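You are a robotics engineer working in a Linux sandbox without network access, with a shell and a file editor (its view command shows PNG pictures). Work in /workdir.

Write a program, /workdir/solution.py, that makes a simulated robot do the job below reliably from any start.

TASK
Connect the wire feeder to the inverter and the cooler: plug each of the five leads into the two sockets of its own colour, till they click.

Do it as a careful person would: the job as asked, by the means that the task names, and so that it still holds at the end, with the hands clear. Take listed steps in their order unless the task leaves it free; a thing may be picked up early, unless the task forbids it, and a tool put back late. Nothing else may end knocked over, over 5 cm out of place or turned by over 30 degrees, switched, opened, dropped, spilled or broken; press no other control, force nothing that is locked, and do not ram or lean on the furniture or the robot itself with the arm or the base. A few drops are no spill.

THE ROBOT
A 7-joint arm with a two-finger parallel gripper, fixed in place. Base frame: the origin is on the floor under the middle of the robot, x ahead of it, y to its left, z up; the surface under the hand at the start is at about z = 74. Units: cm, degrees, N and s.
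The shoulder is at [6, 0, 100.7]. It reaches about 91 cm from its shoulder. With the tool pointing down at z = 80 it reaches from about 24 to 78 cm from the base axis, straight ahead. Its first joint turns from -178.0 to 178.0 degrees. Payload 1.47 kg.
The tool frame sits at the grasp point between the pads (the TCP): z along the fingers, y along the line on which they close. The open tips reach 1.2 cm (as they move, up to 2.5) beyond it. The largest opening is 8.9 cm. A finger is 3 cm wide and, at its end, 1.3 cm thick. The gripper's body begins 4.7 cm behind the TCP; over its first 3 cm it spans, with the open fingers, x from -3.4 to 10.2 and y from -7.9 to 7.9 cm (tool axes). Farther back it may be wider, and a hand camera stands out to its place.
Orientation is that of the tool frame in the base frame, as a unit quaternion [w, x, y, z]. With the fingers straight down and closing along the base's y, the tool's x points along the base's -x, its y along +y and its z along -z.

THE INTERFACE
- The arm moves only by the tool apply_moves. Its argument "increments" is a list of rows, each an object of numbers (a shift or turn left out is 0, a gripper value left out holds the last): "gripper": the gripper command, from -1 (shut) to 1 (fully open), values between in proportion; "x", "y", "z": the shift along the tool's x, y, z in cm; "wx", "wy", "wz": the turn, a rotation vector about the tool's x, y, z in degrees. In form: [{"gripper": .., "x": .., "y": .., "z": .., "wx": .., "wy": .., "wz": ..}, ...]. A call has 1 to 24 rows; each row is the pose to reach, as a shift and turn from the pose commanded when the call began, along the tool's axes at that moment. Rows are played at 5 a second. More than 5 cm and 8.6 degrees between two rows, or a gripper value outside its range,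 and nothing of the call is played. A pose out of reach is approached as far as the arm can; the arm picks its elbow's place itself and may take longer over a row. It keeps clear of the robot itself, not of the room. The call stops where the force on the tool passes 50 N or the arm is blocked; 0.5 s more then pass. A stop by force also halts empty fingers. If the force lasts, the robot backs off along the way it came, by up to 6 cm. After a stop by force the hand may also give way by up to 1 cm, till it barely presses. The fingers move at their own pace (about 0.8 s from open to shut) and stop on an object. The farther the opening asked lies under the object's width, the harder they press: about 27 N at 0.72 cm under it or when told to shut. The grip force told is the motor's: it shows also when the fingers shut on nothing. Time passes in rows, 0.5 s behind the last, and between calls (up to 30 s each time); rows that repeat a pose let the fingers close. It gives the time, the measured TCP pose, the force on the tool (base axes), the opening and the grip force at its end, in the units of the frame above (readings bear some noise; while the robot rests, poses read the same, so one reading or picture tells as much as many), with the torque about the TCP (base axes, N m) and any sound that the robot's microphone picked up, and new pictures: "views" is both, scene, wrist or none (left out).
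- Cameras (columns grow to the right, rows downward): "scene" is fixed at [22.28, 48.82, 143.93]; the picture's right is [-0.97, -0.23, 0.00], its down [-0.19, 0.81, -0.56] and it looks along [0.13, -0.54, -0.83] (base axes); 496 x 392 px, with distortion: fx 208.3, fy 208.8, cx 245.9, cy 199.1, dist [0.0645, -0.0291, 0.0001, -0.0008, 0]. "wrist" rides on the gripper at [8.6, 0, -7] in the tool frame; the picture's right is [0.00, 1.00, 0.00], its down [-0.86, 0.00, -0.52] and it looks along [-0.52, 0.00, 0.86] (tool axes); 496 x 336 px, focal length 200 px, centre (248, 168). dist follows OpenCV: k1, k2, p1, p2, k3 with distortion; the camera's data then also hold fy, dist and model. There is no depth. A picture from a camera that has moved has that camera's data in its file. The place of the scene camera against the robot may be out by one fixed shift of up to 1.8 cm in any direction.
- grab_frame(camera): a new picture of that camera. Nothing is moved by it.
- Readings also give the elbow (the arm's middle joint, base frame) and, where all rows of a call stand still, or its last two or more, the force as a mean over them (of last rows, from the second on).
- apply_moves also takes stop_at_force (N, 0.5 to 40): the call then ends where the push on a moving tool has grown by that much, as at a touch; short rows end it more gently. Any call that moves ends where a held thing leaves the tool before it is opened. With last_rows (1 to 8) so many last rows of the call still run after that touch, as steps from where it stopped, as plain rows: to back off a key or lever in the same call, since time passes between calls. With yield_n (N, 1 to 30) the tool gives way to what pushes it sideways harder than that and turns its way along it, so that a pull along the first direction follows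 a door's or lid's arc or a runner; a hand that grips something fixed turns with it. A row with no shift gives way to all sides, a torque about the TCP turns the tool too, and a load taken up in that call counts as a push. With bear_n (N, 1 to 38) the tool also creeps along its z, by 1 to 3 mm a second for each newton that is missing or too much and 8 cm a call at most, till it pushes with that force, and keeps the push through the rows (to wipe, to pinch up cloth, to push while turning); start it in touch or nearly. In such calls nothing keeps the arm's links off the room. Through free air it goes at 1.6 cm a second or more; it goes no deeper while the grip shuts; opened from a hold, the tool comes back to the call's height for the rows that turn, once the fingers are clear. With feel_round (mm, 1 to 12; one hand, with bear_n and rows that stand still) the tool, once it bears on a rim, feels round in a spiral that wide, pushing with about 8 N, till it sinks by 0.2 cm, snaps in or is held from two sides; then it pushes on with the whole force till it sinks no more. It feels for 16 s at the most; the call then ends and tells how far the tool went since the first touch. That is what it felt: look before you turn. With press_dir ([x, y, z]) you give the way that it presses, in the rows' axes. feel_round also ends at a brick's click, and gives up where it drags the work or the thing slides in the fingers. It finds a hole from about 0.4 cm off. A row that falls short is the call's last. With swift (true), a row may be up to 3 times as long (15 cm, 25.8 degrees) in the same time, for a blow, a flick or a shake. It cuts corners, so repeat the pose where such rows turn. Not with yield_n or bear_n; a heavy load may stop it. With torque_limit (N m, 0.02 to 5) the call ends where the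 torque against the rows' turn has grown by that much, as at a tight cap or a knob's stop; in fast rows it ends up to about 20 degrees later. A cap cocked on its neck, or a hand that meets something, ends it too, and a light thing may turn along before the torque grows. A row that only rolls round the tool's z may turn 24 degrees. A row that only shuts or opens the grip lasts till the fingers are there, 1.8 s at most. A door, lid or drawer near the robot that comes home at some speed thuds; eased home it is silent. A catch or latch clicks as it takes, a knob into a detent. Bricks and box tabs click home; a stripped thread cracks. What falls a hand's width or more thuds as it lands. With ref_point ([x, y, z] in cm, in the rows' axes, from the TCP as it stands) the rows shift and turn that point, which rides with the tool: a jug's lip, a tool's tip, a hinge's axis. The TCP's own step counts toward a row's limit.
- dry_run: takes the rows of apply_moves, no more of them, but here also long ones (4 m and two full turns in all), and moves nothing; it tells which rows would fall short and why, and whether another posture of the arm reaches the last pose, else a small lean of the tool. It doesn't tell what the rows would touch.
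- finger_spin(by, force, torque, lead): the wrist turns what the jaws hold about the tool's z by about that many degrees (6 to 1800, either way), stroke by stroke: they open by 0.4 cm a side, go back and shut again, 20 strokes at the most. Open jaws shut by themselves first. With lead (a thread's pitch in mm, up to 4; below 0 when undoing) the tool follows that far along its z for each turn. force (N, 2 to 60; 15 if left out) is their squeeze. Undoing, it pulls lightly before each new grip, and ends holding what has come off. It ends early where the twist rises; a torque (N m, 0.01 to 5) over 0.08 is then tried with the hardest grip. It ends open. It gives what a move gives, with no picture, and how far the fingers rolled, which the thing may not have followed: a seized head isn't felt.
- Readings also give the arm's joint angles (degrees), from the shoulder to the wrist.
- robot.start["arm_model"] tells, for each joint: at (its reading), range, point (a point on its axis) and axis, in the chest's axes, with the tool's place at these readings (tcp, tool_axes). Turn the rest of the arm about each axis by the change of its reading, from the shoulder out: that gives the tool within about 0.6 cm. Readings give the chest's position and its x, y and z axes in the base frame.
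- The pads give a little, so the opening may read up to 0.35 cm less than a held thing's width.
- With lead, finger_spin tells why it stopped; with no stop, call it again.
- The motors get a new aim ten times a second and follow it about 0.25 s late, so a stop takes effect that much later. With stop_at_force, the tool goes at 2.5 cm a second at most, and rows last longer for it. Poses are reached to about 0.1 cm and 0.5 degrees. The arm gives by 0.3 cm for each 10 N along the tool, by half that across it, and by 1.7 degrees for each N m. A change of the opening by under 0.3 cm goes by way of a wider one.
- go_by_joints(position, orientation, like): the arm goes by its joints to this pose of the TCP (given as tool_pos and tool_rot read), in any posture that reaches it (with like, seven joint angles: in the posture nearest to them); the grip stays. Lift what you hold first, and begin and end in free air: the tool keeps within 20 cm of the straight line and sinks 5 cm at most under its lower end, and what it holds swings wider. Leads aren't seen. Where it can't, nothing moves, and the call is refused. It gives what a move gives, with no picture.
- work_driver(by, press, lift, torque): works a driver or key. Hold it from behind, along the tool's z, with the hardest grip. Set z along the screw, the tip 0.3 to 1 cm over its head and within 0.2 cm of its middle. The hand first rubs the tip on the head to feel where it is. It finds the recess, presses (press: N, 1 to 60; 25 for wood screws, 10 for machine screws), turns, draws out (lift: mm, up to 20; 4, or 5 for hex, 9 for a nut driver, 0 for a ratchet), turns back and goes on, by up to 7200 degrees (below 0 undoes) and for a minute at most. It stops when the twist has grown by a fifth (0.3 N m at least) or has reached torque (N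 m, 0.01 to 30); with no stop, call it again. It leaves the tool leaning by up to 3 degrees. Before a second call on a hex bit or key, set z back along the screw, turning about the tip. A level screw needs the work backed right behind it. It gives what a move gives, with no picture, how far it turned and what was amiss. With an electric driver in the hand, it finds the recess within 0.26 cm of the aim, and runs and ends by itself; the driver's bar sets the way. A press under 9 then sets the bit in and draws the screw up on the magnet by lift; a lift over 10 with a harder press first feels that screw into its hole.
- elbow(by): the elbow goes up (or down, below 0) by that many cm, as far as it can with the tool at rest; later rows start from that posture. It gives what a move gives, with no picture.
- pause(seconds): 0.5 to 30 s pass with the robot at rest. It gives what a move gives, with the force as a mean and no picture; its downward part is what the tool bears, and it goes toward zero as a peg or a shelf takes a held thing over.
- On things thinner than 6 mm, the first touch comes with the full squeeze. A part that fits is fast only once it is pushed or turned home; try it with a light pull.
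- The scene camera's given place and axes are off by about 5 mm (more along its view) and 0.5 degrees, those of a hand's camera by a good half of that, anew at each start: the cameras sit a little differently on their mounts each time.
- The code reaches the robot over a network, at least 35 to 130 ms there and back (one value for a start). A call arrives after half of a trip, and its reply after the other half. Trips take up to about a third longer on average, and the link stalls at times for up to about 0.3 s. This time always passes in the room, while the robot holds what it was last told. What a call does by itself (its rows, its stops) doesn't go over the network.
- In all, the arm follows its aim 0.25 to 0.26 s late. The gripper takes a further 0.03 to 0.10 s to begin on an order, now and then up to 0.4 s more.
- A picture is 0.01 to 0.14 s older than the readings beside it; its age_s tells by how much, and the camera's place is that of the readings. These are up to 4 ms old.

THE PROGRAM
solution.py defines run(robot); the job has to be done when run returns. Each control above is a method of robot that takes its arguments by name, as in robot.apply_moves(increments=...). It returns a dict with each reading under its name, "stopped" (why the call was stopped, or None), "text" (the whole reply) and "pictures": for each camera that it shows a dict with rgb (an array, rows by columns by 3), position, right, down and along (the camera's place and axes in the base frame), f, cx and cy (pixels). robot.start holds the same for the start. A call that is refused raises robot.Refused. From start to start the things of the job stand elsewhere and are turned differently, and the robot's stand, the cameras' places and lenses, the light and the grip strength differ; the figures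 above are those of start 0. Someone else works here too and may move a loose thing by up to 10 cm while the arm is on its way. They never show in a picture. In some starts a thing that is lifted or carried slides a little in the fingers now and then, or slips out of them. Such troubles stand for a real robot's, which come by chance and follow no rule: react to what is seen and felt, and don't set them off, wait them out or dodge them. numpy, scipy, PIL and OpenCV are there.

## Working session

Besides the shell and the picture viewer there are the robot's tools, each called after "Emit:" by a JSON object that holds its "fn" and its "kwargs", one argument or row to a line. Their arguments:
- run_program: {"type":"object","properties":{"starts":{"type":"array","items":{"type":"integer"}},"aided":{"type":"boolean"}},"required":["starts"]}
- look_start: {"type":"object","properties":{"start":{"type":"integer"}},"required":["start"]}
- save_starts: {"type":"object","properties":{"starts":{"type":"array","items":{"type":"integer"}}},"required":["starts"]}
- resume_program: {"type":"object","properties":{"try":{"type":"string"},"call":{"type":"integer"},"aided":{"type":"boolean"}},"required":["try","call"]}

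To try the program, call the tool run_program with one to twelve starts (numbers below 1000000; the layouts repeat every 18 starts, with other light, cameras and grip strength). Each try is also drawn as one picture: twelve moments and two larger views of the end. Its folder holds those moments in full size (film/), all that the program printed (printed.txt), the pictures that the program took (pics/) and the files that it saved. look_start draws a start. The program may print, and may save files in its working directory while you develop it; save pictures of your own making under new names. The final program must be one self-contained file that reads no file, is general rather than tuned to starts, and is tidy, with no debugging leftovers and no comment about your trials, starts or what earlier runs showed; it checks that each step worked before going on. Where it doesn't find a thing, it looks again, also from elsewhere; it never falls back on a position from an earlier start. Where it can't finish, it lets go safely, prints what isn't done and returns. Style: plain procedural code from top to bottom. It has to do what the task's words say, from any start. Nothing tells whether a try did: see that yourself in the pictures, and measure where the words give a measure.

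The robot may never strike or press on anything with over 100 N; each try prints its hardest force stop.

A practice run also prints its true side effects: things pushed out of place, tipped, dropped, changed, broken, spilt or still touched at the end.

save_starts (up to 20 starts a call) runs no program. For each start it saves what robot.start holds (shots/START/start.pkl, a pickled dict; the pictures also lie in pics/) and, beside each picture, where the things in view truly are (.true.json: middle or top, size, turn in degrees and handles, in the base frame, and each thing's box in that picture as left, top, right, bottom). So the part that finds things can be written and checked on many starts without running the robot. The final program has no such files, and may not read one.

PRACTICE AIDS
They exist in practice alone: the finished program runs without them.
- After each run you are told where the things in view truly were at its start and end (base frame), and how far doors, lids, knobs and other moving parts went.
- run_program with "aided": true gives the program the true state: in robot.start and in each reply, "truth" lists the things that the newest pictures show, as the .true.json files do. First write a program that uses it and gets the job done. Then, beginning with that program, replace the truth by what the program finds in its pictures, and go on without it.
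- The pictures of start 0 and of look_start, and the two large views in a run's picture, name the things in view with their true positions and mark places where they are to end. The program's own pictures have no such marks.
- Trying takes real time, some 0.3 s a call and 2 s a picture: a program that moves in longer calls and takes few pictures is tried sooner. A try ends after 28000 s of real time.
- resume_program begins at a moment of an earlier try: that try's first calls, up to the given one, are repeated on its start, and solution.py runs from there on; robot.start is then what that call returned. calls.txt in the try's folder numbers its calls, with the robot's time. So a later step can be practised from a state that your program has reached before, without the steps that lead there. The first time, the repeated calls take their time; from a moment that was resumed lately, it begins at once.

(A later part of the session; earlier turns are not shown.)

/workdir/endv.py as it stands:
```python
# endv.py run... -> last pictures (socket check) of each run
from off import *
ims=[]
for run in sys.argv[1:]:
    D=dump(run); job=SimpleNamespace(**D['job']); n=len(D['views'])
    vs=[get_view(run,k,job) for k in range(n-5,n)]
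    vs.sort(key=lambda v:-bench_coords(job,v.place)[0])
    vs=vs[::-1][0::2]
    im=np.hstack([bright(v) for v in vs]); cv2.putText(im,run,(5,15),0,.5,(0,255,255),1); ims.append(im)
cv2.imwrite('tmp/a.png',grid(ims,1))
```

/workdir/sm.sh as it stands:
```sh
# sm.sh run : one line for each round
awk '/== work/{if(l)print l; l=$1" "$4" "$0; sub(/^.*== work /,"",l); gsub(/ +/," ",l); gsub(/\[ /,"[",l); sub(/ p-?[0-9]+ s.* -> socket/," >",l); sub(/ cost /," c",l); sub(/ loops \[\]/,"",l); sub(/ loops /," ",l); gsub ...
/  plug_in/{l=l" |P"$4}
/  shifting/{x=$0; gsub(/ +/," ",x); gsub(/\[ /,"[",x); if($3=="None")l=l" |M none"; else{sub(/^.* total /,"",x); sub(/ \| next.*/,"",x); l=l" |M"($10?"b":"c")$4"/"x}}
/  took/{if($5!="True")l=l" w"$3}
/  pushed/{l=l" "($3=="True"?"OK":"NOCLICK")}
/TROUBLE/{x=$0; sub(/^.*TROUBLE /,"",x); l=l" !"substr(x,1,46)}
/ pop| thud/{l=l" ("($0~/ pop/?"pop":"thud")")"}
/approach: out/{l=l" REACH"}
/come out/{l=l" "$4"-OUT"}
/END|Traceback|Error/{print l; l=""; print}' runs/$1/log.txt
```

Emit:
{"fn": "run_program", "kwargs": {
  "starts": [330,331,332,333,334,335,336,337,338,339,340,341]
}}

```text
start 330: the program ran to its end; ended at 1390 s after 764 calls; force stops 0; side effects: none; picture: runs/027_start330/film.png
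truly, at the start (base frame, cm): yellow control lead middle [20.6, 50.9, 74.5]; yellow plug middle [31.0, 56.8, 74.9], turned -75.0 degrees; yellow plug middle [32.6, 51.0, 74.9], turned -75.0 degrees; black power lead middle [27.8, 28.3, 74.6]; black plug middle [32.7, 39.2, 75.1], turned -39.0 degrees; black plug middle [37.4, 35.4, 75.1], turned -39.0 degrees; red water hose middle [40.5, 30.0, 74.5]; red plug middle [44.2, 41.4, 74.8], turned -32.0 degrees; red plug middle [49.3, 38.2, 74.8], turned -32.0 degrees; green gas hose middle [47.9, 20.3, 74.5]; green plug middle [58.2, 26.5, 74.8], turned -73.0 degrees; green plug middle [59.9, 20.8, 74.8], turned -73.0 degrees; blue water hose middle [56.4, 3.1, 74.5]; blue plug middle [61.2, 14.1, 74.8], turned -38.0 degrees; blue plug middle [66.0, 10.4, 74.8], turned -38.0 degrees
truly, at the end (base frame, cm): yellow control lead middle [35.2, 44.5, 77.5]; yellow plug middle [35.6, 58.9, 79.0], turned -44.0 degrees; yellow plug middle [49.7, 44.8, 79.0], turned -46.0 degrees; black power lead middle [31.2, 48.3, 77.8]; black plug middle [31.7, 62.7, 79.0], turned -43.0 degrees; black plug middle [45.7, 48.7, 79.0], turned -48.0 degrees; red water hose middle [59.1, 19.8, 77.5]; red plug middle [61.4, 33.1, 79.0], turned -45.0 degrees; red plug middle [72.5, 22.0, 79.0], turned -47.0 degrees; green gas hose middle [39.0, 40.4, 78.3]; green plug middle [39.5, 55.0, 79.0], turned -43.0 degrees; green plug middle [53.5, 41.0, 79.0], turned -47.0 degrees; blue water hose middle [55.2, 23.6, 77.9]; blue plug middle [57.6, 37.0, 79.0], turned -43.0 degrees; blue plug middle [68.6, 25.9, 79.0], turned -46.0 degrees

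start 331: the program ran to its end; ended at 2498 s after 1416 calls; force stops 0; side effects: none; picture: runs/027_start331/film.png
truly, at the start (base frame, cm): yellow control lead middle [19.1, 37.5, 74.5]; yellow plug middle [30.4, 41.6, 74.9], turned -56.0 degrees; black power lead middle [30.3, 35.0, 74.6]; black plug middle [40.8, 40.7, 75.1], turned -76.0 degrees; black plug middle [42.3, 34.9, 75.1], turned -76.0 degrees; red water hose middle [45.3, 18.2, 74.7]; red plug middle [51.0, 28.9, 74.8], turned -43.0 degrees; red plug middle [55.7, 24.1, 74.9], turned -45.0 degrees; green gas hose middle [46.9, 14.2, 74.7]; green plug middle [58.6, 16.2, 74.9], turned -95.0 degrees; green plug middle [58.5, 11.0, 74.8], turned -92.0 degrees; blue water hose middle [67.5, -2.4, 74.5]; blue plug middle [72.1, 8.7, 74.8], turned -37.0 degrees; blue plug middle [76.9, 5.1, 74.8], turned -37.0 degrees
truly, at the end (base frame, cm): yellow control lead middle [38.7, 33.7, 78.2]; yellow plug middle [39.1, 48.3, 79.0], turned -44.0 degrees; yellow plug middle [53.3, 34.2, 78.9], turned -45.0 degrees; black power lead middle [34.9, 37.6, 77.8]; black plug middle [35.3, 52.1, 79.0], turned -43.0 degrees; black plug middle [49.4, 38.1, 79.0], turned -46.0 degrees; red water hose middle [62.6, 9.2, 77.8]; red plug middle [65.0, 22.4, 79.0], turned -43.0 degrees; red plug middle [76.0, 11.4, 79.0], turned -47.0 degrees; green gas hose middle [42.7, 30.0, 77.3]; green plug middle [43.1, 44.4, 79.0], turned -43.0 degrees; green plug middle [57.1, 30.4, 79.0], turned -47.0 degrees; blue water hose middle [58.8, 13.0, 77.5]; blue plug middle [61.1, 26.4, 79.0], turned -43.0 degrees; blue plug middle [72.2, 15.3, 79.0], turned -46.0 degrees

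start 332: the program ran to its end; ended at 2305 s after 1302 calls; force stops 0; side effects: none; picture: runs/027_start332/film.png
truly, at the start (base frame, cm): yellow control lead middle [29.6, 40.6, 74.5]; yellow plug middle [30.0, 52.6, 74.9], turned -16.0 degrees; yellow plug middle [35.7, 50.9, 74.9], turned -16.0 degrees; black power lead middle [34.8, 32.9, 74.6]; black plug middle [37.6, 44.5, 75.1], turned -28.0 degrees; black plug middle [42.9, 41.7, 75.1], turned -28.0 degrees; red water hose middle [38.9, 21.6, 74.8]; red plug middle [44.0, 32.4, 74.9], turned -39.0 degrees; red plug middle [48.2, 28.9, 74.9], turned -37.0 degrees; green gas hose middle [47.2, 22.7, 74.5]; green plug middle [56.7, 29.9, 74.8], turned -68.0 degrees; green plug middle [59.1, 24.4, 74.8], turned -68.0 degrees; blue water hose middle [49.8, 5.2, 74.5]; blue plug middle [57.0, 14.8, 74.8], turned -52.0 degrees; blue plug middle [60.8, 10.1, 74.8], turned -51.0 degrees
truly, at the end (base frame, cm): yellow control lead middle [35.2, 44.6, 77.2]; yellow plug middle [35.6, 58.9, 78.9], turned -44.0 degrees; yellow plug middle [49.7, 44.8, 79.0], turned -45.0 degrees; black power lead middle [31.6, 48.3, 78.8]; black plug middle [45.8, 48.7, 79.0], turned -173.0 degrees; black plug middle [31.8, 62.7, 79.0], turned 147.0 degrees; red water hose middle [59.2, 19.8, 77.4]; red plug middle [61.4, 33.1, 79.0], turned -45.0 degrees; red plug middle [72.5, 22.0, 79.0], turned -46.0 degrees; green gas hose middle [39.1, 40.5, 77.3]; green plug middle [39.5, 55.0, 78.9], turned -43.0 degrees; green plug middle [53.6, 41.0, 79.0], turned -47.0 degrees; blue water hose middle [55.1, 23.7, 77.9]; blue plug middle [57.6, 37.0, 79.0], turned -43.0 degrees; blue plug middle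 [68.6, 25.9, 79.0], turned -47.0 degrees

start 333: the program ran to its end; ended at 1672 s after 977 calls; force stops 0; side effects: none; picture: runs/027_start333/film.png
truly, at the start (base frame, cm): yellow control lead middle [32.8, 6.4, 74.5]; yellow plug middle [45.1, 5.9, 74.9], turned -105.0 degrees; yellow plug middle [42.6, -0.2, 75.0], turned -109.0 degrees; black power lead middle [42.2, 2.3, 75.5]; black plug middle [54.0, 0.8, 75.2], turned -111.0 degrees; black plug middle [52.3, -3.9, 75.4], turned -106.0 degrees; red water hose middle [42.3, -16.0, 74.5]; red plug middle [52.9, -10.8, 74.8], turned -79.0 degrees; red plug middle [54.4, -16.6, 74.8], turned -79.0 degrees; green gas hose middle [36.1, -25.0, 74.7]; green plug middle [46.3, -30.1, 74.9], turned 72.0 degrees; green plug middle [44.2, -32.5, 75.1], turned 38.0 degrees; blue water hose middle [36.1, -44.0, 74.5]; blue plug middle [47.0, -39.1, 74.8], turned -80.0 degrees; blue plug middle [48.0, -45.0, 74.8], turned -80.0 degrees
truly, at the end (base frame, cm): yellow control lead middle [46.3, 1.6, 77.9]; yellow plug middle [56.8, 11.5, 79.0], turned -90.0 degrees; yellow plug middle [56.8, -8.5, 79.0], turned -90.0 degrees; black power lead middle [46.2, 7.0, 77.7]; black plug middle [56.8, 16.9, 79.0], turned -88.0 degrees; black plug middle [56.8, -2.9, 79.0], turned -93.0 degrees; red water hose middle [45.8, -32.8, 77.6]; red plug middle [56.8, -25.0, 79.0], turned -90.0 degrees; red plug middle [56.8, -40.7, 79.0], turned -91.0 degrees; green gas hose middle [46.2, -4.1, 78.8]; green plug middle [56.8, -14.0, 79.0], turned 89.0 degrees; green plug middle [56.8, 5.9, 79.0], turned 91.0 degrees; blue water hose middle [45.7, -27.4, 77.9]; blue plug middle [56.8, -19.6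, 79.0], turned -88.0 degrees; blue plug middle [56.8, -35.2, 79.0], turned -92.0 degrees

start 334: the program ran to its end; ended at 2245 s after 1279 calls; force stops 0; side effects: none; picture: runs/027_start334/film.png
truly, at the start (base frame, cm): yellow control lead middle [8.5, 57.6, 74.5]; yellow plug middle [16.5, 66.6, 74.9], turned -56.0 degrees; yellow plug middle [19.9, 61.6, 74.9], turned -56.0 degrees; black power lead middle [17.6, 38.9, 74.6]; black plug middle [28.0, 44.8, 75.1], turned -75.0 degrees; black plug middle [29.6, 39.0, 75.1], turned -75.0 degrees; red water hose middle [36.4, 21.4, 74.8]; red plug middle [36.1, 33.2, 74.9], turned -13.0 degrees; red plug middle [40.4, 32.5, 74.9], turned -6.0 degrees; green gas hose middle [43.0, 23.7, 74.5]; green plug middle [53.6, 29.4, 74.8], turned -75.0 degrees; green plug middle [55.0, 23.6, 74.8], turned -77.0 degrees; blue water hose middle [47.6, 3.6, 74.5]; blue plug middle [52.9, 14.4, 74.8], turned -40.0 degrees; blue plug middle [57.5, 10.5, 74.8], turned -40.0 degrees
truly, at the end (base frame, cm): yellow control lead middle [28.2, 44.5, 77.4]; yellow plug middle [28.5, 58.9, 79.0], turned -44.0 degrees; yellow plug middle [42.6, 44.8, 79.0], turned -46.0 degrees; black power lead middle [24.2, 48.3, 77.8]; black plug middle [24.7, 62.8, 79.0], turned -43.0 degrees; black plug middle [38.7, 48.7, 79.0], turned -47.0 degrees; red water hose middle [52.0, 19.8, 78.0]; red plug middle [65.4, 22.0, 79.0], turned 134.0 degrees; red plug middle [54.3, 33.1, 79.0], turned 135.0 degrees; green gas hose middle [32.0, 40.5, 78.2]; green plug middle [32.4, 55.0, 79.0], turned -44.0 degrees; green plug middle [46.5, 40.9, 79.0], turned -46.0 degrees; blue water hose middle [48.2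, 23.5, 78.1]; blue plug middle [50.5, 37.0, 79.0], turned -44.0 degrees; blue plug middle [61.6, 25.9, 79.0], turned -45.0 degrees

start 335: the program ran to its end; ended at 1697 s after 932 calls; force stops 0; side effects: none; picture: runs/027_start335/film.png
truly, at the start (base frame, cm): yellow control lead middle [12.9, 41.7, 74.5]; yellow plug middle [19.5, 51.8, 74.9], turned -48.0 degrees; yellow plug middle [23.5, 47.4, 74.9], turned -47.0 degrees; black power lead middle [31.3, 35.0, 74.6]; black plug middle [38.3, 44.6, 75.1], turned -50.0 degrees; black plug middle [42.1, 40.0, 75.1], turned -50.0 degrees; red water hose middle [34.7, 17.5, 74.5]; red plug middle [39.8, 28.3, 74.8], turned -40.0 degrees; red plug middle [44.4, 24.5, 74.8], turned -40.0 degrees; green gas hose middle [52.0, 13.9, 74.5]; green plug middle [56.4, 25.0, 74.8], turned -36.0 degrees; green plug middle [61.3, 21.5, 74.8], turned -36.0 degrees; blue water hose middle [59.4, 5.4, 74.5]; blue plug middle [64.2, 16.4, 74.8], turned -38.0 degrees; blue plug middle [68.9, 12.7, 74.8], turned -38.0 degrees
truly, at the end (base frame, cm): yellow control lead middle [31.6, 40.8, 78.6]; yellow plug middle [32.1, 55.3, 79.1], turned -44.0 degrees; yellow plug middle [46.1, 41.3, 79.1], turned -46.0 degrees; black power lead middle [27.8, 44.7, 77.7]; black plug middle [28.2, 59.2, 79.0], turned -42.0 degrees; black plug middle [42.2, 45.2, 79.0], turned -47.0 degrees; red water hose middle [55.7, 16.1, 77.5]; red plug middle [57.9, 29.5, 79.0], turned -43.0 degrees; red plug middle [69.0, 18.5, 79.0], turned -46.0 degrees; green gas hose middle [35.4, 37.0, 78.1]; green plug middle [36.0, 51.4, 79.0], turned -43.0 degrees; green plug middle [50.0, 37.4, 79.0], turned -47.0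 degrees; blue water hose middle [51.7, 20.1, 77.9]; blue plug middle [54.0, 33.4, 79.0], turned -43.0 degrees; blue plug middle [65.0, 22.4, 79.0], turned -47.0 degrees

start 336: the program ran to its end; ended at 2165 s after 1228 calls; force stops 0; side effects: none; picture: runs/027_start336/film.png
truly, at the start (base frame, cm): yellow control lead middle [44.9, 12.0, 74.5]; yellow plug middle [56.4, 15.4, 74.9], turned -88.0 degrees; yellow plug middle [56.6, 9.4, 74.9], turned -88.0 degrees; black power lead middle [51.1, -1.0, 74.6]; black plug middle [62.9, 1.4, 75.1], turned -93.0 degrees; black plug middle [62.5, -4.6, 75.1], turned -93.0 degrees; red water hose middle [48.6, -14.6, 74.5]; red plug middle [59.1, -8.9, 74.8], turned -76.0 degrees; red plug middle [60.6, -14.7, 74.8], turned -76.0 degrees; green gas hose middle [48.8, -32.9, 74.5]; green plug middle [59.4, -27.2, 74.8], turned -76.0 degrees; green plug middle [60.8, -33.1, 74.8], turned -76.0 degrees; blue water hose middle [42.5, -43.8, 74.5]; blue plug middle [54.0, -40.3, 74.8], turned -88.0 degrees; blue plug middle [54.2, -46.3, 74.8], turned -88.0 degrees
truly, at the end (base frame, cm): yellow control lead middle [56.2, 1.5, 78.4]; yellow plug middle [66.8, 11.5, 79.0], turned -90.0 degrees; yellow plug middle [66.8, -8.5, 79.0], turned -91.0 degrees; black power lead middle [56.2, 7.0, 77.6]; black plug middle [66.8, 16.9, 79.0], turned -88.0 degrees; black plug middle [66.8, -2.9, 79.0], turned -93.0 degrees; red water hose middle [56.0, -31.1, 77.8]; red plug middle [66.8, -25.0, 79.0], turned -92.0 degrees; red plug middle [66.7, -40.6, 79.0], turned -93.0 degrees; green gas hose middle [56.1, -4.0, 78.1]; green plug middle [66.8, 5.9, 79.0], turned -87.0 degrees;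 green plug middle [66.8, -13.9, 79.0], turned -93.0 degrees; blue water hose middle [55.9, -28.8, 77.5]; blue plug middle [66.8, -19.7, 79.0], turned -87.0 degrees; blue plug middle [66.8, -35.3, 79.0], turned -90.0 degrees

start 337: the program ran to its end; ended at 1329 s after 759 calls; force stops 0; side effects: none; picture: runs/027_start337/film.png
truly, at the start (base frame, cm): yellow control lead middle [49.5, 24.5, 74.5]; yellow plug middle [61.5, 23.7, 74.9], turned -108.0 degrees; yellow plug middle [59.6, 18.0, 74.9], turned -108.0 degrees; black power lead middle [42.2, 4.3, 74.6]; black plug middle [53.2, -0.2, 75.1], turned -127.0 degrees; black plug middle [49.6, -5.0, 75.1], turned -127.0 degrees; red water hose middle [51.3, -12.6, 74.5]; red plug middle [63.2, -11.6, 74.8], turned -100.0 degrees; red plug middle [62.2, -17.6, 74.8], turned -100.0 degrees; green gas hose middle [41.6, -22.2, 74.5]; green plug middle [53.3, -25.0, 74.8], turned -118.0 degrees; green plug middle [50.5, -30.3, 74.8], turned -118.0 degrees; blue water hose middle [49.2, -37.1, 74.5]; blue plug middle [61.2, -37.6, 74.8], turned -107.0 degrees; blue plug middle [59.5, -43.4, 74.8], turned -107.0 degrees
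truly, at the end (base frame, cm): yellow control lead middle [56.2, 1.4, 78.3]; yellow plug middle [66.9, 11.5, 79.0], turned -90.0 degrees; yellow plug middle [66.8, -8.5, 79.0], turned -90.0 degrees; black power lead middle [56.3, 6.9, 77.6]; black plug middle [66.8, 16.9, 79.0], turned -87.0 degrees; black plug middle [66.8, -2.9, 79.0], turned -92.0 degrees; red water hose middle [55.8, -32.9, 77.4]; red plug middle [66.8, -25.1, 79.0], turned -88.0 degrees; red plug middle [66.8, -40.7, 79.0], turned -92.0 degrees; green gas hose middle [56.2, -4.0, 78.0]; green plug middle [66.8, 5.9, 79.0], turned -88.0 degrees; green plug middle [66.8, -13.9, 79.0], turned -93.0 degrees; blue water hose middle [55.7, -27.3, 78.0]; blue plug middle [66.8, -19.6, 79.0], turned -88.0 degrees; blue plug middle [66.8, -35.2, 79.0], turned -92.0 degrees; brass tip holder middle [45.6, 33.0, 76.5], turned -90.0 degrees

start 338: the program ran to its end; ended at 1468 s after 779 calls; force stops 0; side effects: none; picture: runs/027_start338/film.png
truly, at the start (base frame, cm): yellow control lead middle [33.5, 30.3, 74.5]; yellow plug middle [36.5, 41.8, 74.9], turned -28.0 degrees; yellow plug middle [41.8, 39.0, 74.9], turned -28.0 degrees; black power lead middle [37.8, 16.1, 75.0]; black plug middle [37.7, 27.6, 75.1], turned -15.0 degrees; black plug middle [41.7, 27.4, 75.2], turned -6.0 degrees; red water hose middle [42.3, 12.7, 74.5]; red plug middle [51.6, 20.1, 74.8], turned -65.0 degrees; red plug middle [53.4, 16.3, 74.8], turned -57.0 degrees; green gas hose middle [46.0, 4.9, 74.5]; green plug middle [55.9, 11.7, 74.8], turned -70.0 degrees; green plug middle [58.0, 6.0, 74.8], turned -70.0 degrees; blue water hose middle [64.4, -7.6, 74.5]; blue plug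 middle [68.1, 3.8, 74.8], turned -32.0 degrees; blue plug middle [73.2, 0.6, 74.8], turned -32.0 degrees
truly, at the end (base frame, cm): yellow control lead middle [42.2, 30.4, 77.4]; yellow plug middle [42.7, 44.8, 79.0], turned -45.0 degrees; yellow plug middle [56.8, 30.7, 79.0], turned -45.0 degrees; black power lead middle [38.3, 34.1, 78.1]; black plug middle [38.8, 48.6, 79.0], turned -43.0 degrees; black plug middle [52.8, 34.6, 79.0], turned -48.0 degrees; red water hose middle [66.2, 5.6, 77.6]; red plug middle [68.5, 19.0, 79.0], turned -44.0 degrees; red plug middle [79.6, 7.9, 79.0], turned -46.0 degrees; green gas hose middle [46.0, 26.4, 77.8]; green plug middle [46.6, 40.8, 79.0], turned -43.0 degrees; green plug middle [60.6, 26.8, 79.0], turned -48.0 degrees; blue water hose middle [62.3, 9.5, 77.9]; blue plug middle [64.6, 22.8, 79.0], turned -44.0 degrees; blue plug middle [75.7, 11.8, 79.0], turned -46.0 degrees

start 339: the program ran to its end; ended at 1386 s after 803 calls; force stops 0; side effects: none; picture: runs/027_start339/film.png
truly, at the start (base frame, cm): yellow control lead middle [35.5, 28.5, 74.5]; yellow plug middle [47.5, 28.2, 74.9], turned -106.0 degrees; yellow plug middle [45.9, 22.4, 74.9], turned -106.0 degrees; black power lead middle [34.7, 5.8, 74.6]; black plug middle [44.5, 12.7, 75.1], turned -70.0 degrees; black plug middle [46.6, 7.1, 75.1], turned -69.0 degrees; red water hose middle [36.7, -8.0, 74.5]; red plug middle [45.5, 0.2, 74.8], turned -62.0 degrees; red plug middle [48.4, -5.1, 74.8], turned -62.0 degrees; green gas hose middle [42.0, -19.2, 74.5]; green plug middle [54.0, -18.3, 74.8], turned -100.0 degrees; green plug middle [52.9, -24.2, 74.8], turned -100.0 degrees; blue water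 hose middle [37.5, -26.8, 74.5]; blue plug middle [49.2, -29.2, 74.8], turned -116.0 degrees; blue plug middle [46.6, -34.6, 74.8], turned -116.0 degrees
truly, at the end (base frame, cm): yellow control lead middle [46.2, 11.5, 78.4]; yellow plug middle [56.8, 21.4, 79.0], turned -89.0 degrees; yellow plug middle [56.8, 1.5, 79.0], turned -91.0 degrees; black power lead middle [46.3, 17.0, 77.6]; black plug middle [56.8, 26.9, 79.0], turned -88.0 degrees; black plug middle [56.8, 7.1, 79.0], turned -92.0 degrees; red water hose middle [45.8, -22.9, 77.5]; red plug middle [56.8, -15.0, 79.0], turned -89.0 degrees; red plug middle [56.8, -30.7, 79.0], turned -91.0 degrees; green gas hose middle [46.2, 6.0, 78.0]; green plug middle [56.8, 15.9, 79.0], turned -88.0 degrees; green plug middle [56.8, -3.9, 79.0], turned -92.0 degrees; blue water hose middle [45.7, -17.4, 77.9]; blue plug middle [56.8, -9.6, 79.0], turned -88.0 degrees; blue plug middle [56.8, -25.2, 79.0], turned -92.0 degrees

start 340: the program ran to its end; ended at 1492 s after 843 calls; force stops 0; side effects: none; picture: runs/027_start340/film.png
truly, at the start (base frame, cm): yellow control lead middle [37.8, 18.9, 74.5]; yellow plug middle [48.2, 25.0, 74.9], turned -74.0 degrees; yellow plug middle [49.9, 19.2, 74.9], turned -74.0 degrees; black power lead middle [30.0, 0.4, 74.9]; black plug middle [38.2, 7.8, 75.4], turned 142.0 degrees; black plug middle [40.3, 4.9, 75.2], turned 104.0 degrees; red water hose middle [34.7, -9.3, 74.5]; red plug middle [46.4, -8.4, 74.8], turned -101.0 degrees; red plug middle [45.9, -13.7, 74.8], turned -97.0 degrees; green gas hose middle [42.2, -19.2, 74.5]; green plug middle [53.4, -23.3, 74.8], turned -125.0 degrees; green plug middle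 [50.0, -28.3, 74.8], turned -125.0 degrees; blue water hose middle [38.2, -42.9, 74.4]; blue plug middle [47.2, -34.9, 74.8], turned -63.0 degrees; blue plug middle [49.9, -40.2, 74.8], turned -63.0 degrees
truly, at the end (base frame, cm): yellow control lead middle [46.2, 6.5, 78.8]; yellow plug middle [56.8, 16.5, 79.0], turned -90.0 degrees; yellow plug middle [56.8, -3.5, 79.0], turned -91.0 degrees; black power lead middle [46.2, 12.0, 78.2]; black plug middle [56.8, 2.1, 78.9], turned 87.0 degrees; black plug middle [56.8, 21.9, 79.0], turned 92.0 degrees; red water hose middle [45.8, -27.8, 77.6]; red plug middle [56.8, -20.0, 79.0], turned -89.0 degrees; red plug middle [56.8, -35.7, 79.0], turned -92.0 degrees; green gas hose middle [46.1, 1.1, 78.5]; green plug middle [56.8, 10.9, 79.0], turned -88.0 degrees; green plug middle [56.8, -8.9, 79.0], turned -93.0 degrees; blue water hose middle [45.6, -22.3, 78.0]; blue plug middle [56.8, -14.6, 79.0], turned -88.0 degrees; blue plug middle [56.8, -30.1, 79.0], turned -93.0 degrees; brass tip holder middle [35.6, 38.0, 76.5], turned -90.0 degrees

start 341: the program ran to its end; ended at 2272 s after 1374 calls; force stops 0; side effects: none; picture: runs/027_start341/film.png
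truly, at the start (base frame, cm): yellow control lead middle [33.2, 26.4, 74.5]; yellow plug middle [44.8, 23.2, 74.9], turned -120.0 degrees; yellow plug middle [41.8, 18.0, 74.9], turned -119.0 degrees; black power lead middle [32.1, 6.5, 74.9]; black plug middle [41.6, 12.2, 75.4], turned 130.0 degrees; black plug middle [43.3, 8.7, 75.2], turned 93.0 degrees; red water hose middle [37.2, -2.5, 74.5]; red plug middle [49.3, -2.3, 74.8], turned -104.0 degrees; red plug middle [47.8, -8.0, 74.8], turned -102.0 degrees; green gas hose middle [41.0, -15.8, 74.5]; green plug middle [53.0, -16.0, 74.8], turned -105.0 degrees; green plug middle [51.5, -21.8, 74.8], turned -105.0 degrees; blue water hose middle [29.8, -37.1, 74.5]; blue plug middle [39.7, -30.3, 74.8], turned -70.0 degrees; blue plug middle [41.7, -36.0, 74.8], turned -70.0 degrees
truly, at the end (base frame, cm): yellow control lead middle [46.2, 6.5, 78.2]; yellow plug middle [56.8, 16.5, 79.0], turned -90.0 degrees; yellow plug middle [56.8, -3.5, 79.0], turned -90.0 degrees; black power lead middle [46.2, 11.9, 78.3]; black plug middle [56.8, 2.1, 79.0], turned 88.0 degrees; black plug middle [56.8, 21.9, 79.0], turned 92.0 degrees; red water hose middle [45.8, -27.6, 77.7]; red plug middle [56.8, -20.0, 78.9], turned -89.0 degrees; red plug middle [56.8, -35.7, 79.0], turned -91.0 degrees; green gas hose middle [46.2, 1.0, 78.7]; green plug middle [56.8, 10.9, 79.0], turned -89.0 degrees; green plug middle [56.8, -8.9, 79.0], turned -91.0 degrees; blue water hose middle [45.8, -22.3, 77.4]; blue plug middle [56.8, -14.6, 78.9], turned -89.0 degrees; blue plug middle [56.8, -30.2, 78.9], turned -91.0 degrees; brass tip holder middle [35.6, 38.0, 76.5], turned -90.0 degrees
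```

```bash
cd /workdir; export OMP_NUM_THREADS=1; for s in 330 331 332 333 334 335 336 337 338 339 340 341; do echo "== $s rounds $(grep -c '== work' runs/027_start$s/log.txt)"; sh sm.sh 027_start$s | grep -E "!|pop|thud|OUT|UNPLUG|HOIST|DRAW|REPRESS \[[0-9]|NOCLICK" | cut -c1-150; done; python3 endv.py 027_start332 027_start336
```

```text
== 330 rounds 17
== 331 rounds 28
827 red HOIST |Mc5.1/10.2 to [18.8 13.3 1.3] y-40 w0.65 (thud)
1119 green [-9.6 4.4 0.9] y-22 > 5 c12.0 TRAP |Mc14.1/28.7 to [2.4 8.9 0.9] y-52 !no grip: the fingers stopped 0.5 cm short and 
1296 green UNPLUG 2 (pop)
1389 green HOIST |Mc5.3/13.9 to [3.9 9.8 -0. ] y-24 w0.64
2292 REPRESS [0, 1, 2, 3, 4]
== 332 rounds 26
144 black [-7.1 10.2 1.1] y35 > 3 c13.1 [yellow]  |Mb0.0/1.9 to [-8.6 19.2 1.1] y10 !it slipped out of the fingers
1679 black HOIST |Mc4.2/14.9 to [-22.9 18.7 1.4] y-51 w0.75
2170 REPRESS [1, 2, 4]
== 333 rounds 20
741 green [21.2 16.2 1. ] y-17 > 2 c12.0  |P9.8 !no grip: the fingers stopped 1.1 cm short and 
1502 REPRESS [0, 1, 3, 4]
== 334 rounds 23
973 blue [23.2 16.1 0.8] y5 > 6 c0.1  |P0.1 !it slipped out of the fingers
1390 red HOIST |Mc4.7/11.0 to [23.9 11.8 1.3] y37 !no grip: the fingers stopped 0.1 cm short and 
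1485 red HOIST |Mc6.6/12.9 to [23.3 12.4 0.8] y23 !no grip: the fingers stopped 0.0 cm short and 
1584 red HOIST |Mc4.6/11.5 to [24.5 13.4 1.1] y33 w0.67
1907 REPRESS [0, 1, 2, 3, 4, 5, 6, 8, 9]
== 335 rounds 20
== 336 rounds 26
1377 red UNPLUG 9 (pop)
1470 red HOIST |Mc5.1/10.9 to [16.8 21.8 1.1] y79 w0.52
== 337 rounds 17
== 338 rounds 17
== 339 rounds 17
1291 REPRESS [0, 3]
== 340 rounds 19
== 341 rounds 25
1388 blue [8.1 6.7 0.9] y35 > 6 c8.2  |P6.9 !no grip: the fingers stopped 2.8 cm short and 
1443 blue [8. 6.5 0.9] y34 > 6 c12.0  |Mb8.6/10.5 to [3.6 8. 0.8] y47 !no grip: the fingers stopped 3.6 cm short and 
1497 blue [8.1 6.5 0.9] y35 > 6 c12.0  |Mb16.4/19.8 to [6.6 15.5 0.8] y64 !no grip: the fingers stopped 3.4 cm short and 
1565 blue UNPLUG 8 (pop)
1638 blue HOIST |Mc5.0/12.4 to [6. 13.6 1.2] y45 w0.64
1946 REPRESS [0, 1, 2, 3, 4, 5, 7, 8, 9]
```

View /workdir/tmp/a.png

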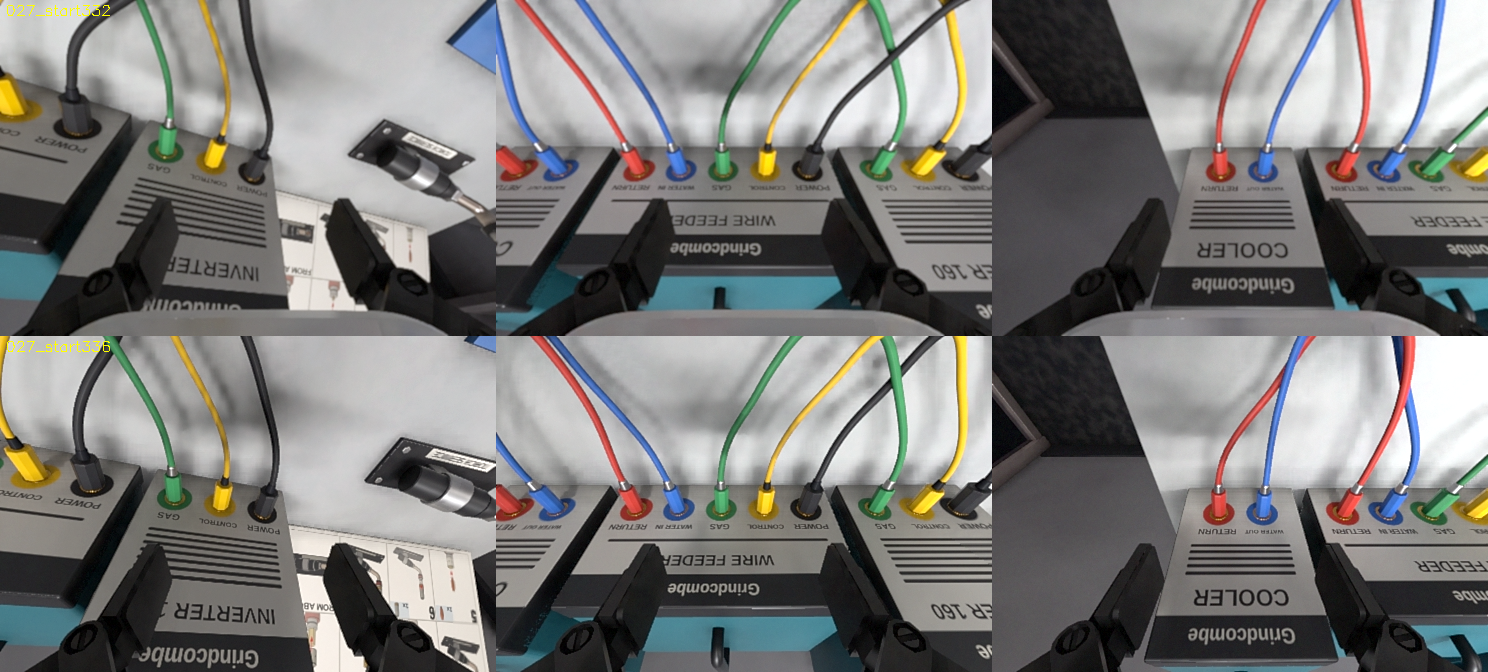

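```bash
cd /workdir; cat src/c_pic.py src/d_sockets.py
```

```text
# ---------------------------------------------------------------- pictures

def colour_maps(view):
    """For each lead's colour a map that is 1 on it, 0.5 at its edge and 0 off it."""
    image = view.rgb.astype(np.float32)
    top = image.max(axis=2)
    grey = (image.min(axis=2) > 0.67 * top) & (top < 245)
    grey &= top >= np.percentile(top[grey], 65)
    view.image = image / np.median(image[grey], axis=0)
    hue, saturation, value = cv2.split(cv2.cvtColor(view.image, cv2.COLOR_RGB2HSV))
    view.maps = {}
    for colour, middle in HUE.items():
        near = np.clip((30.0 - np.abs(wrap(hue - middle))) / 10.0, 0, 1)
        strong = np.clip(0.5 + 0.9 * (saturation / EDGE_SATURATION[colour] - 1.0), 0, 1)
        view.maps[colour] = near * strong * np.clip((value - 0.1) / 0.08, 0, 1)
    ground = cv2.blur(cv2.morphologyEx(cv2.blur(view.image.min(axis=2), (3, 3)), cv2.MORPH_CLOSE,
                                       np.ones((71, 71), np.uint8)), (21, 21))
    view.shade, view.saturation = value / np.maximum(ground, 0.05), saturation
    dark = np.clip(0.5 + (0.52 - view.shade) / 0.36, 0, 1)
    view.maps["black"] = dark * (1.0 - np.maximum.reduce(list(view.maps.values())))


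def mount_camera(view, mount):
    """Correct the camera's given pose by the error of its mounting (shift, turn)."""
    view.place = view.given_place + view.given_axes @ mount[:3]
    view.axes = view.given_axes @ turn(mount[3:])


def project(view, points):
    """Pixels (column, row) of points, and their depths."""
    local = (points - view.place) @ view.axes
    depth = np.maximum(local[..., 2], 0.01)
    return view.centre + view.focal * local[..., :2] / depth[..., None], depth


def sample(image, pixels, outside=0.0):
    flat = np.clip(pixels, -9.0, 9999.0).reshape(-1, 2).astype(np.float32)
    grid = np.resize(flat, (len(flat) // 1024 + 1, 1024, 2))
    values = cv2.remap(image, grid, None, cv2.INTER_LINEAR, borderValue=(outside,) * 3)
    return values.reshape((-1,) + image.shape[2:])[:len(flat)].reshape(pixels.shape[:-1] + image.shape[2:])


def make_view(job, reply):
    shot = reply["pictures"]["wrist"]
    view = SimpleNamespace(
        rgb=shot["rgb"], focal=shot["f"], centre=np.array([shot["cx"], shot["cy"]]),
        given_place=np.array(shot["position"], float),
        given_axes=np.column_stack([shot["right"], shot["down"], shot["along"]]),
        tool_place=job.place, tool_axes=job.axes, opening=reply["grip_width"])
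    mount_camera(view, job.mount)
    colour_maps(view)
    return view


def look_from(job, place, axes, wind):
    """A picture from this pose of the tool, with the fingers wide open."""
    travel(job, place, axes, wind, opening=FULL_OPENING)
    play(job, [{}], views="wrist")
    return make_view(job, job.reply)


# ---------------------------------------------------------------- finding the sockets

def match_socket_row(job, view):
    """Find the row of coloured discs in a picture from afar: score, yaw and middle."""
    cell = 0.6
    x, y = np.meshgrid(*(np.arange(-100.0, 100.0, cell),) * 2)
    grid = np.stack([x, y, np.full_like(x, ROUGH_TABLE_Z + SOCKET_HEIGHT)], axis=-1)
    pixels, _ = project(view, grid)
    blobs = {colour: np.minimum(cv2.GaussianBlur(sample(view.maps[colour], pixels), (0, 0), 1.4) / 0.5, 1)
             for colour in HUE}
    best = (0.0, 0.0, None)
    looking = yaw_of(view.axes[:, 2])
    for yaw in looking + np.arange(-90.0, 90.0, 1.5):
        dx, dy, _ = -heading(yaw - 90.0) / cell
        score = sum(cv2.warpAffine(blobs[colour], np.float32([[1, 0, side * dx], [0, 1, side * dy]]), x.shape)
                    for colour, side in SOCKETS if colour in HUE)
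        if score.max() > best[0]:
            best = (score.max(), yaw, grid.reshape(-1, 3)[score.argmax()])
    return best


def find_disc(job, view, colour, guess, search):
    """The pixel of a socket's middle, from the rim of its disc; None if that isn't well seen."""
    cell = 0.2
    span = np.arange(-round((search + 2.7) / cell), round((search + 2.7) / cell) + 1) * cell
    across, upward = np.meshgrid(span, span)
    patch = guess + across[..., None] * job.right + upward[..., None] * UP
    radius = np.hypot(across, upward)
    ring, around = (radius > 1.2) & (radius < 1.85), (radius > 2.15) & (radius < 2.7)
    kernel = (ring / ring.sum() - around / around.sum()).astype(np.float32)
    response = cv2.filter2D(sample(view.maps[colour], project(view, patch)[0]), -1, kernel)
    response[radius > search] = 0.0
    if response.max() < 0.35:
        return None
    middle = patch.reshape(-1, 3)[response.argmax()]

    angles, radii = np.arange(72) * np.pi / 36, np.linspace(1.45, 2.5, 22)
    circle = np.column_stack([np.cos(angles), np.sin(angles), np.ones(72)])
    spokes = circle[:, :2] @ np.array([job.right, UP])
    for _ in range(4):
        rays = sample(view.image, project(view, middle + spokes[:, None] * radii[:, None])[0], 9.0)
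        inner, outer = rays[:, :3].mean(axis=1), rays[:, -3:].mean(axis=1)
        disc, panel = np.median(inner, axis=0), np.median(outer, axis=0)
        contrast = np.linalg.norm(disc - panel)
        good = ((np.linalg.norm(inner - disc, axis=1) < 0.3 * contrast)
                & (np.linalg.norm(outer - panel, axis=1) < 0.3 * contrast))
        if good.sum() < 30:
            return None
        step = (inner - outer)[good, None]
        inside = ((rays[good] - outer[good, None]) * step).sum(-1) / (step ** 2).sum(-1)
        rim = radii[0] + (np.clip(inside, -0.1, 1.1).sum(axis=1) - 0.5) * (radii[1] - radii[0])
        fit = np.linalg.lstsq(circle[good], rim, rcond=None)[0]
        middle = middle + fit[0] * job.right + fit[1] * UP
    if good.sum() < 54 or np.std(circle[good] @ fit - rim) > 0.07 or abs(fit[2] - DISC_RADIUS) > 0.3:
        return None
    return project(view, middle)[0]


def adjust_sockets(job, views, search):
    """Solve for the sockets' places and the camera's mounting; gives each socket's sightings."""
    sightings = [[(k, find_disc(job, view, colour, job.sockets[k], search))
                  for k, (colour, _) in enumerate(SOCKETS) if colour in HUE or search < 2.0]
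                 for view in views]
    sightings = [[(k, pixel) for k, pixel in seen if pixel is not None] for seen in sightings]
    counts = np.bincount([k for seen in sightings for k, _ in seen], minlength=len(SOCKETS))
    if (counts >= 2).sum() < 4:
        raise Trouble("too few sockets seen")
    sides = np.array([side for _, side in SOCKETS])

    def misfit(values):
        mount, middle, yaw, offsets = values[:6], values[6:9], values[9], values[10:].reshape(-1, 3)
        sockets = middle + sides[:, None] * heading(yaw - 90.0) + offsets
        errors = [mount, 0.2 * offsets.ravel()]
        errors += [3.0 * np.diff(offsets[list(machine)], axis=0).ravel() for machine in MACHINES]
        for view, seen in zip(views, sightings):
            mount_camera(view, mount)
            errors += [project(view, sockets[k])[0] - pixel for k, pixel in seen]
        return np.concatenate(errors)

    start = np.r_[job.mount, job.origin + SOCKET_HEIGHT * UP, job.yaw, np.zeros(3 * len(SOCKETS))]
    values = least_squares(misfit, start, loss="soft_l1", f_scale=0.5, max_nfev=25).x
    if np.median(np.abs(misfit(values))) > 1.0:
        raise Trouble("the pictures of the sockets don't agree")
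    job.mount = values[:6]
    job.sockets = values[6:9] + sides[:, None] * heading(values[9] - 90.0) + values[10:].reshape(-1, 3)
    along, middle = np.polyfit(sides, job.sockets, 1)
    set_bench(job, middle - SOCKET_HEIGHT * UP, yaw_of(along) + 90.0)
    return counts


def socket_view(job, side, out, height, yaw, tilt, roll=0.0):
    axes = turn(roll * heading(job.yaw + yaw)) @ tool_axes(job.yaw + yaw, tilt)
    return look_from(job, bench_point(job, side, out, height), axes, 1)


def measure_sockets(job):
    """Look at the fronts from several sides, first from a safe distance."""
    job.sockets = bench_point(job, [side for _, side in SOCKETS], 0.0, SOCKET_HEIGHT)
    views = [socket_view(job, side, 19.0, 21.0, yaw, 25.0) for side, yaw in ((18, 0), (0, 5), (-16, 20))]
    adjust_sockets(job, views, 4.0)
    for pose in ((-23, 10, 12, 20, 25), (-10, 11, 13, 50, 10), (2, 9, 12, 5, 5, -20),
                 (12, 11, 14, 45, 35), (22, 10, 12, 5, 25, 15), (14, 11, 13, -25, 15)):
        views.append(socket_view(job, *pose))
    counts = adjust_sockets(job, views, 1.0)
    for k in np.flatnonzero(counts < 2):
        views += [socket_view(job, SOCKETS[k][1] + side, 10, 12, 10 + 3 * side, 25) for side in (0, 6)]
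    if counts.min() < 2 and adjust_sockets(job, views, 1.5).min() < 1:
        raise Trouble("a socket isn't to be seen")


def find_sockets(job):
    """Find the machines, turning to look around if they aren't in the first picture."""
    view = make_view(job, job.robot.start)
    for toward in (0.0, 40.0, -40.0, 80.0, -80.0, None):
        score, yaw, middle = match_socket_row(job, view)
        if score > 3.3:
            set_bench(job, middle - SOCKET_HEIGHT * UP, yaw)
            try:
                return measure_sockets(job)
            except Trouble as trouble:
                print("Looking again:", trouble)
                job.mount = np.zeros(6)
        if toward is not None:
            view = look_from(job, *home_pose(job, toward, 1), 1)
    raise Trouble("the machines' sockets weren't found")
```

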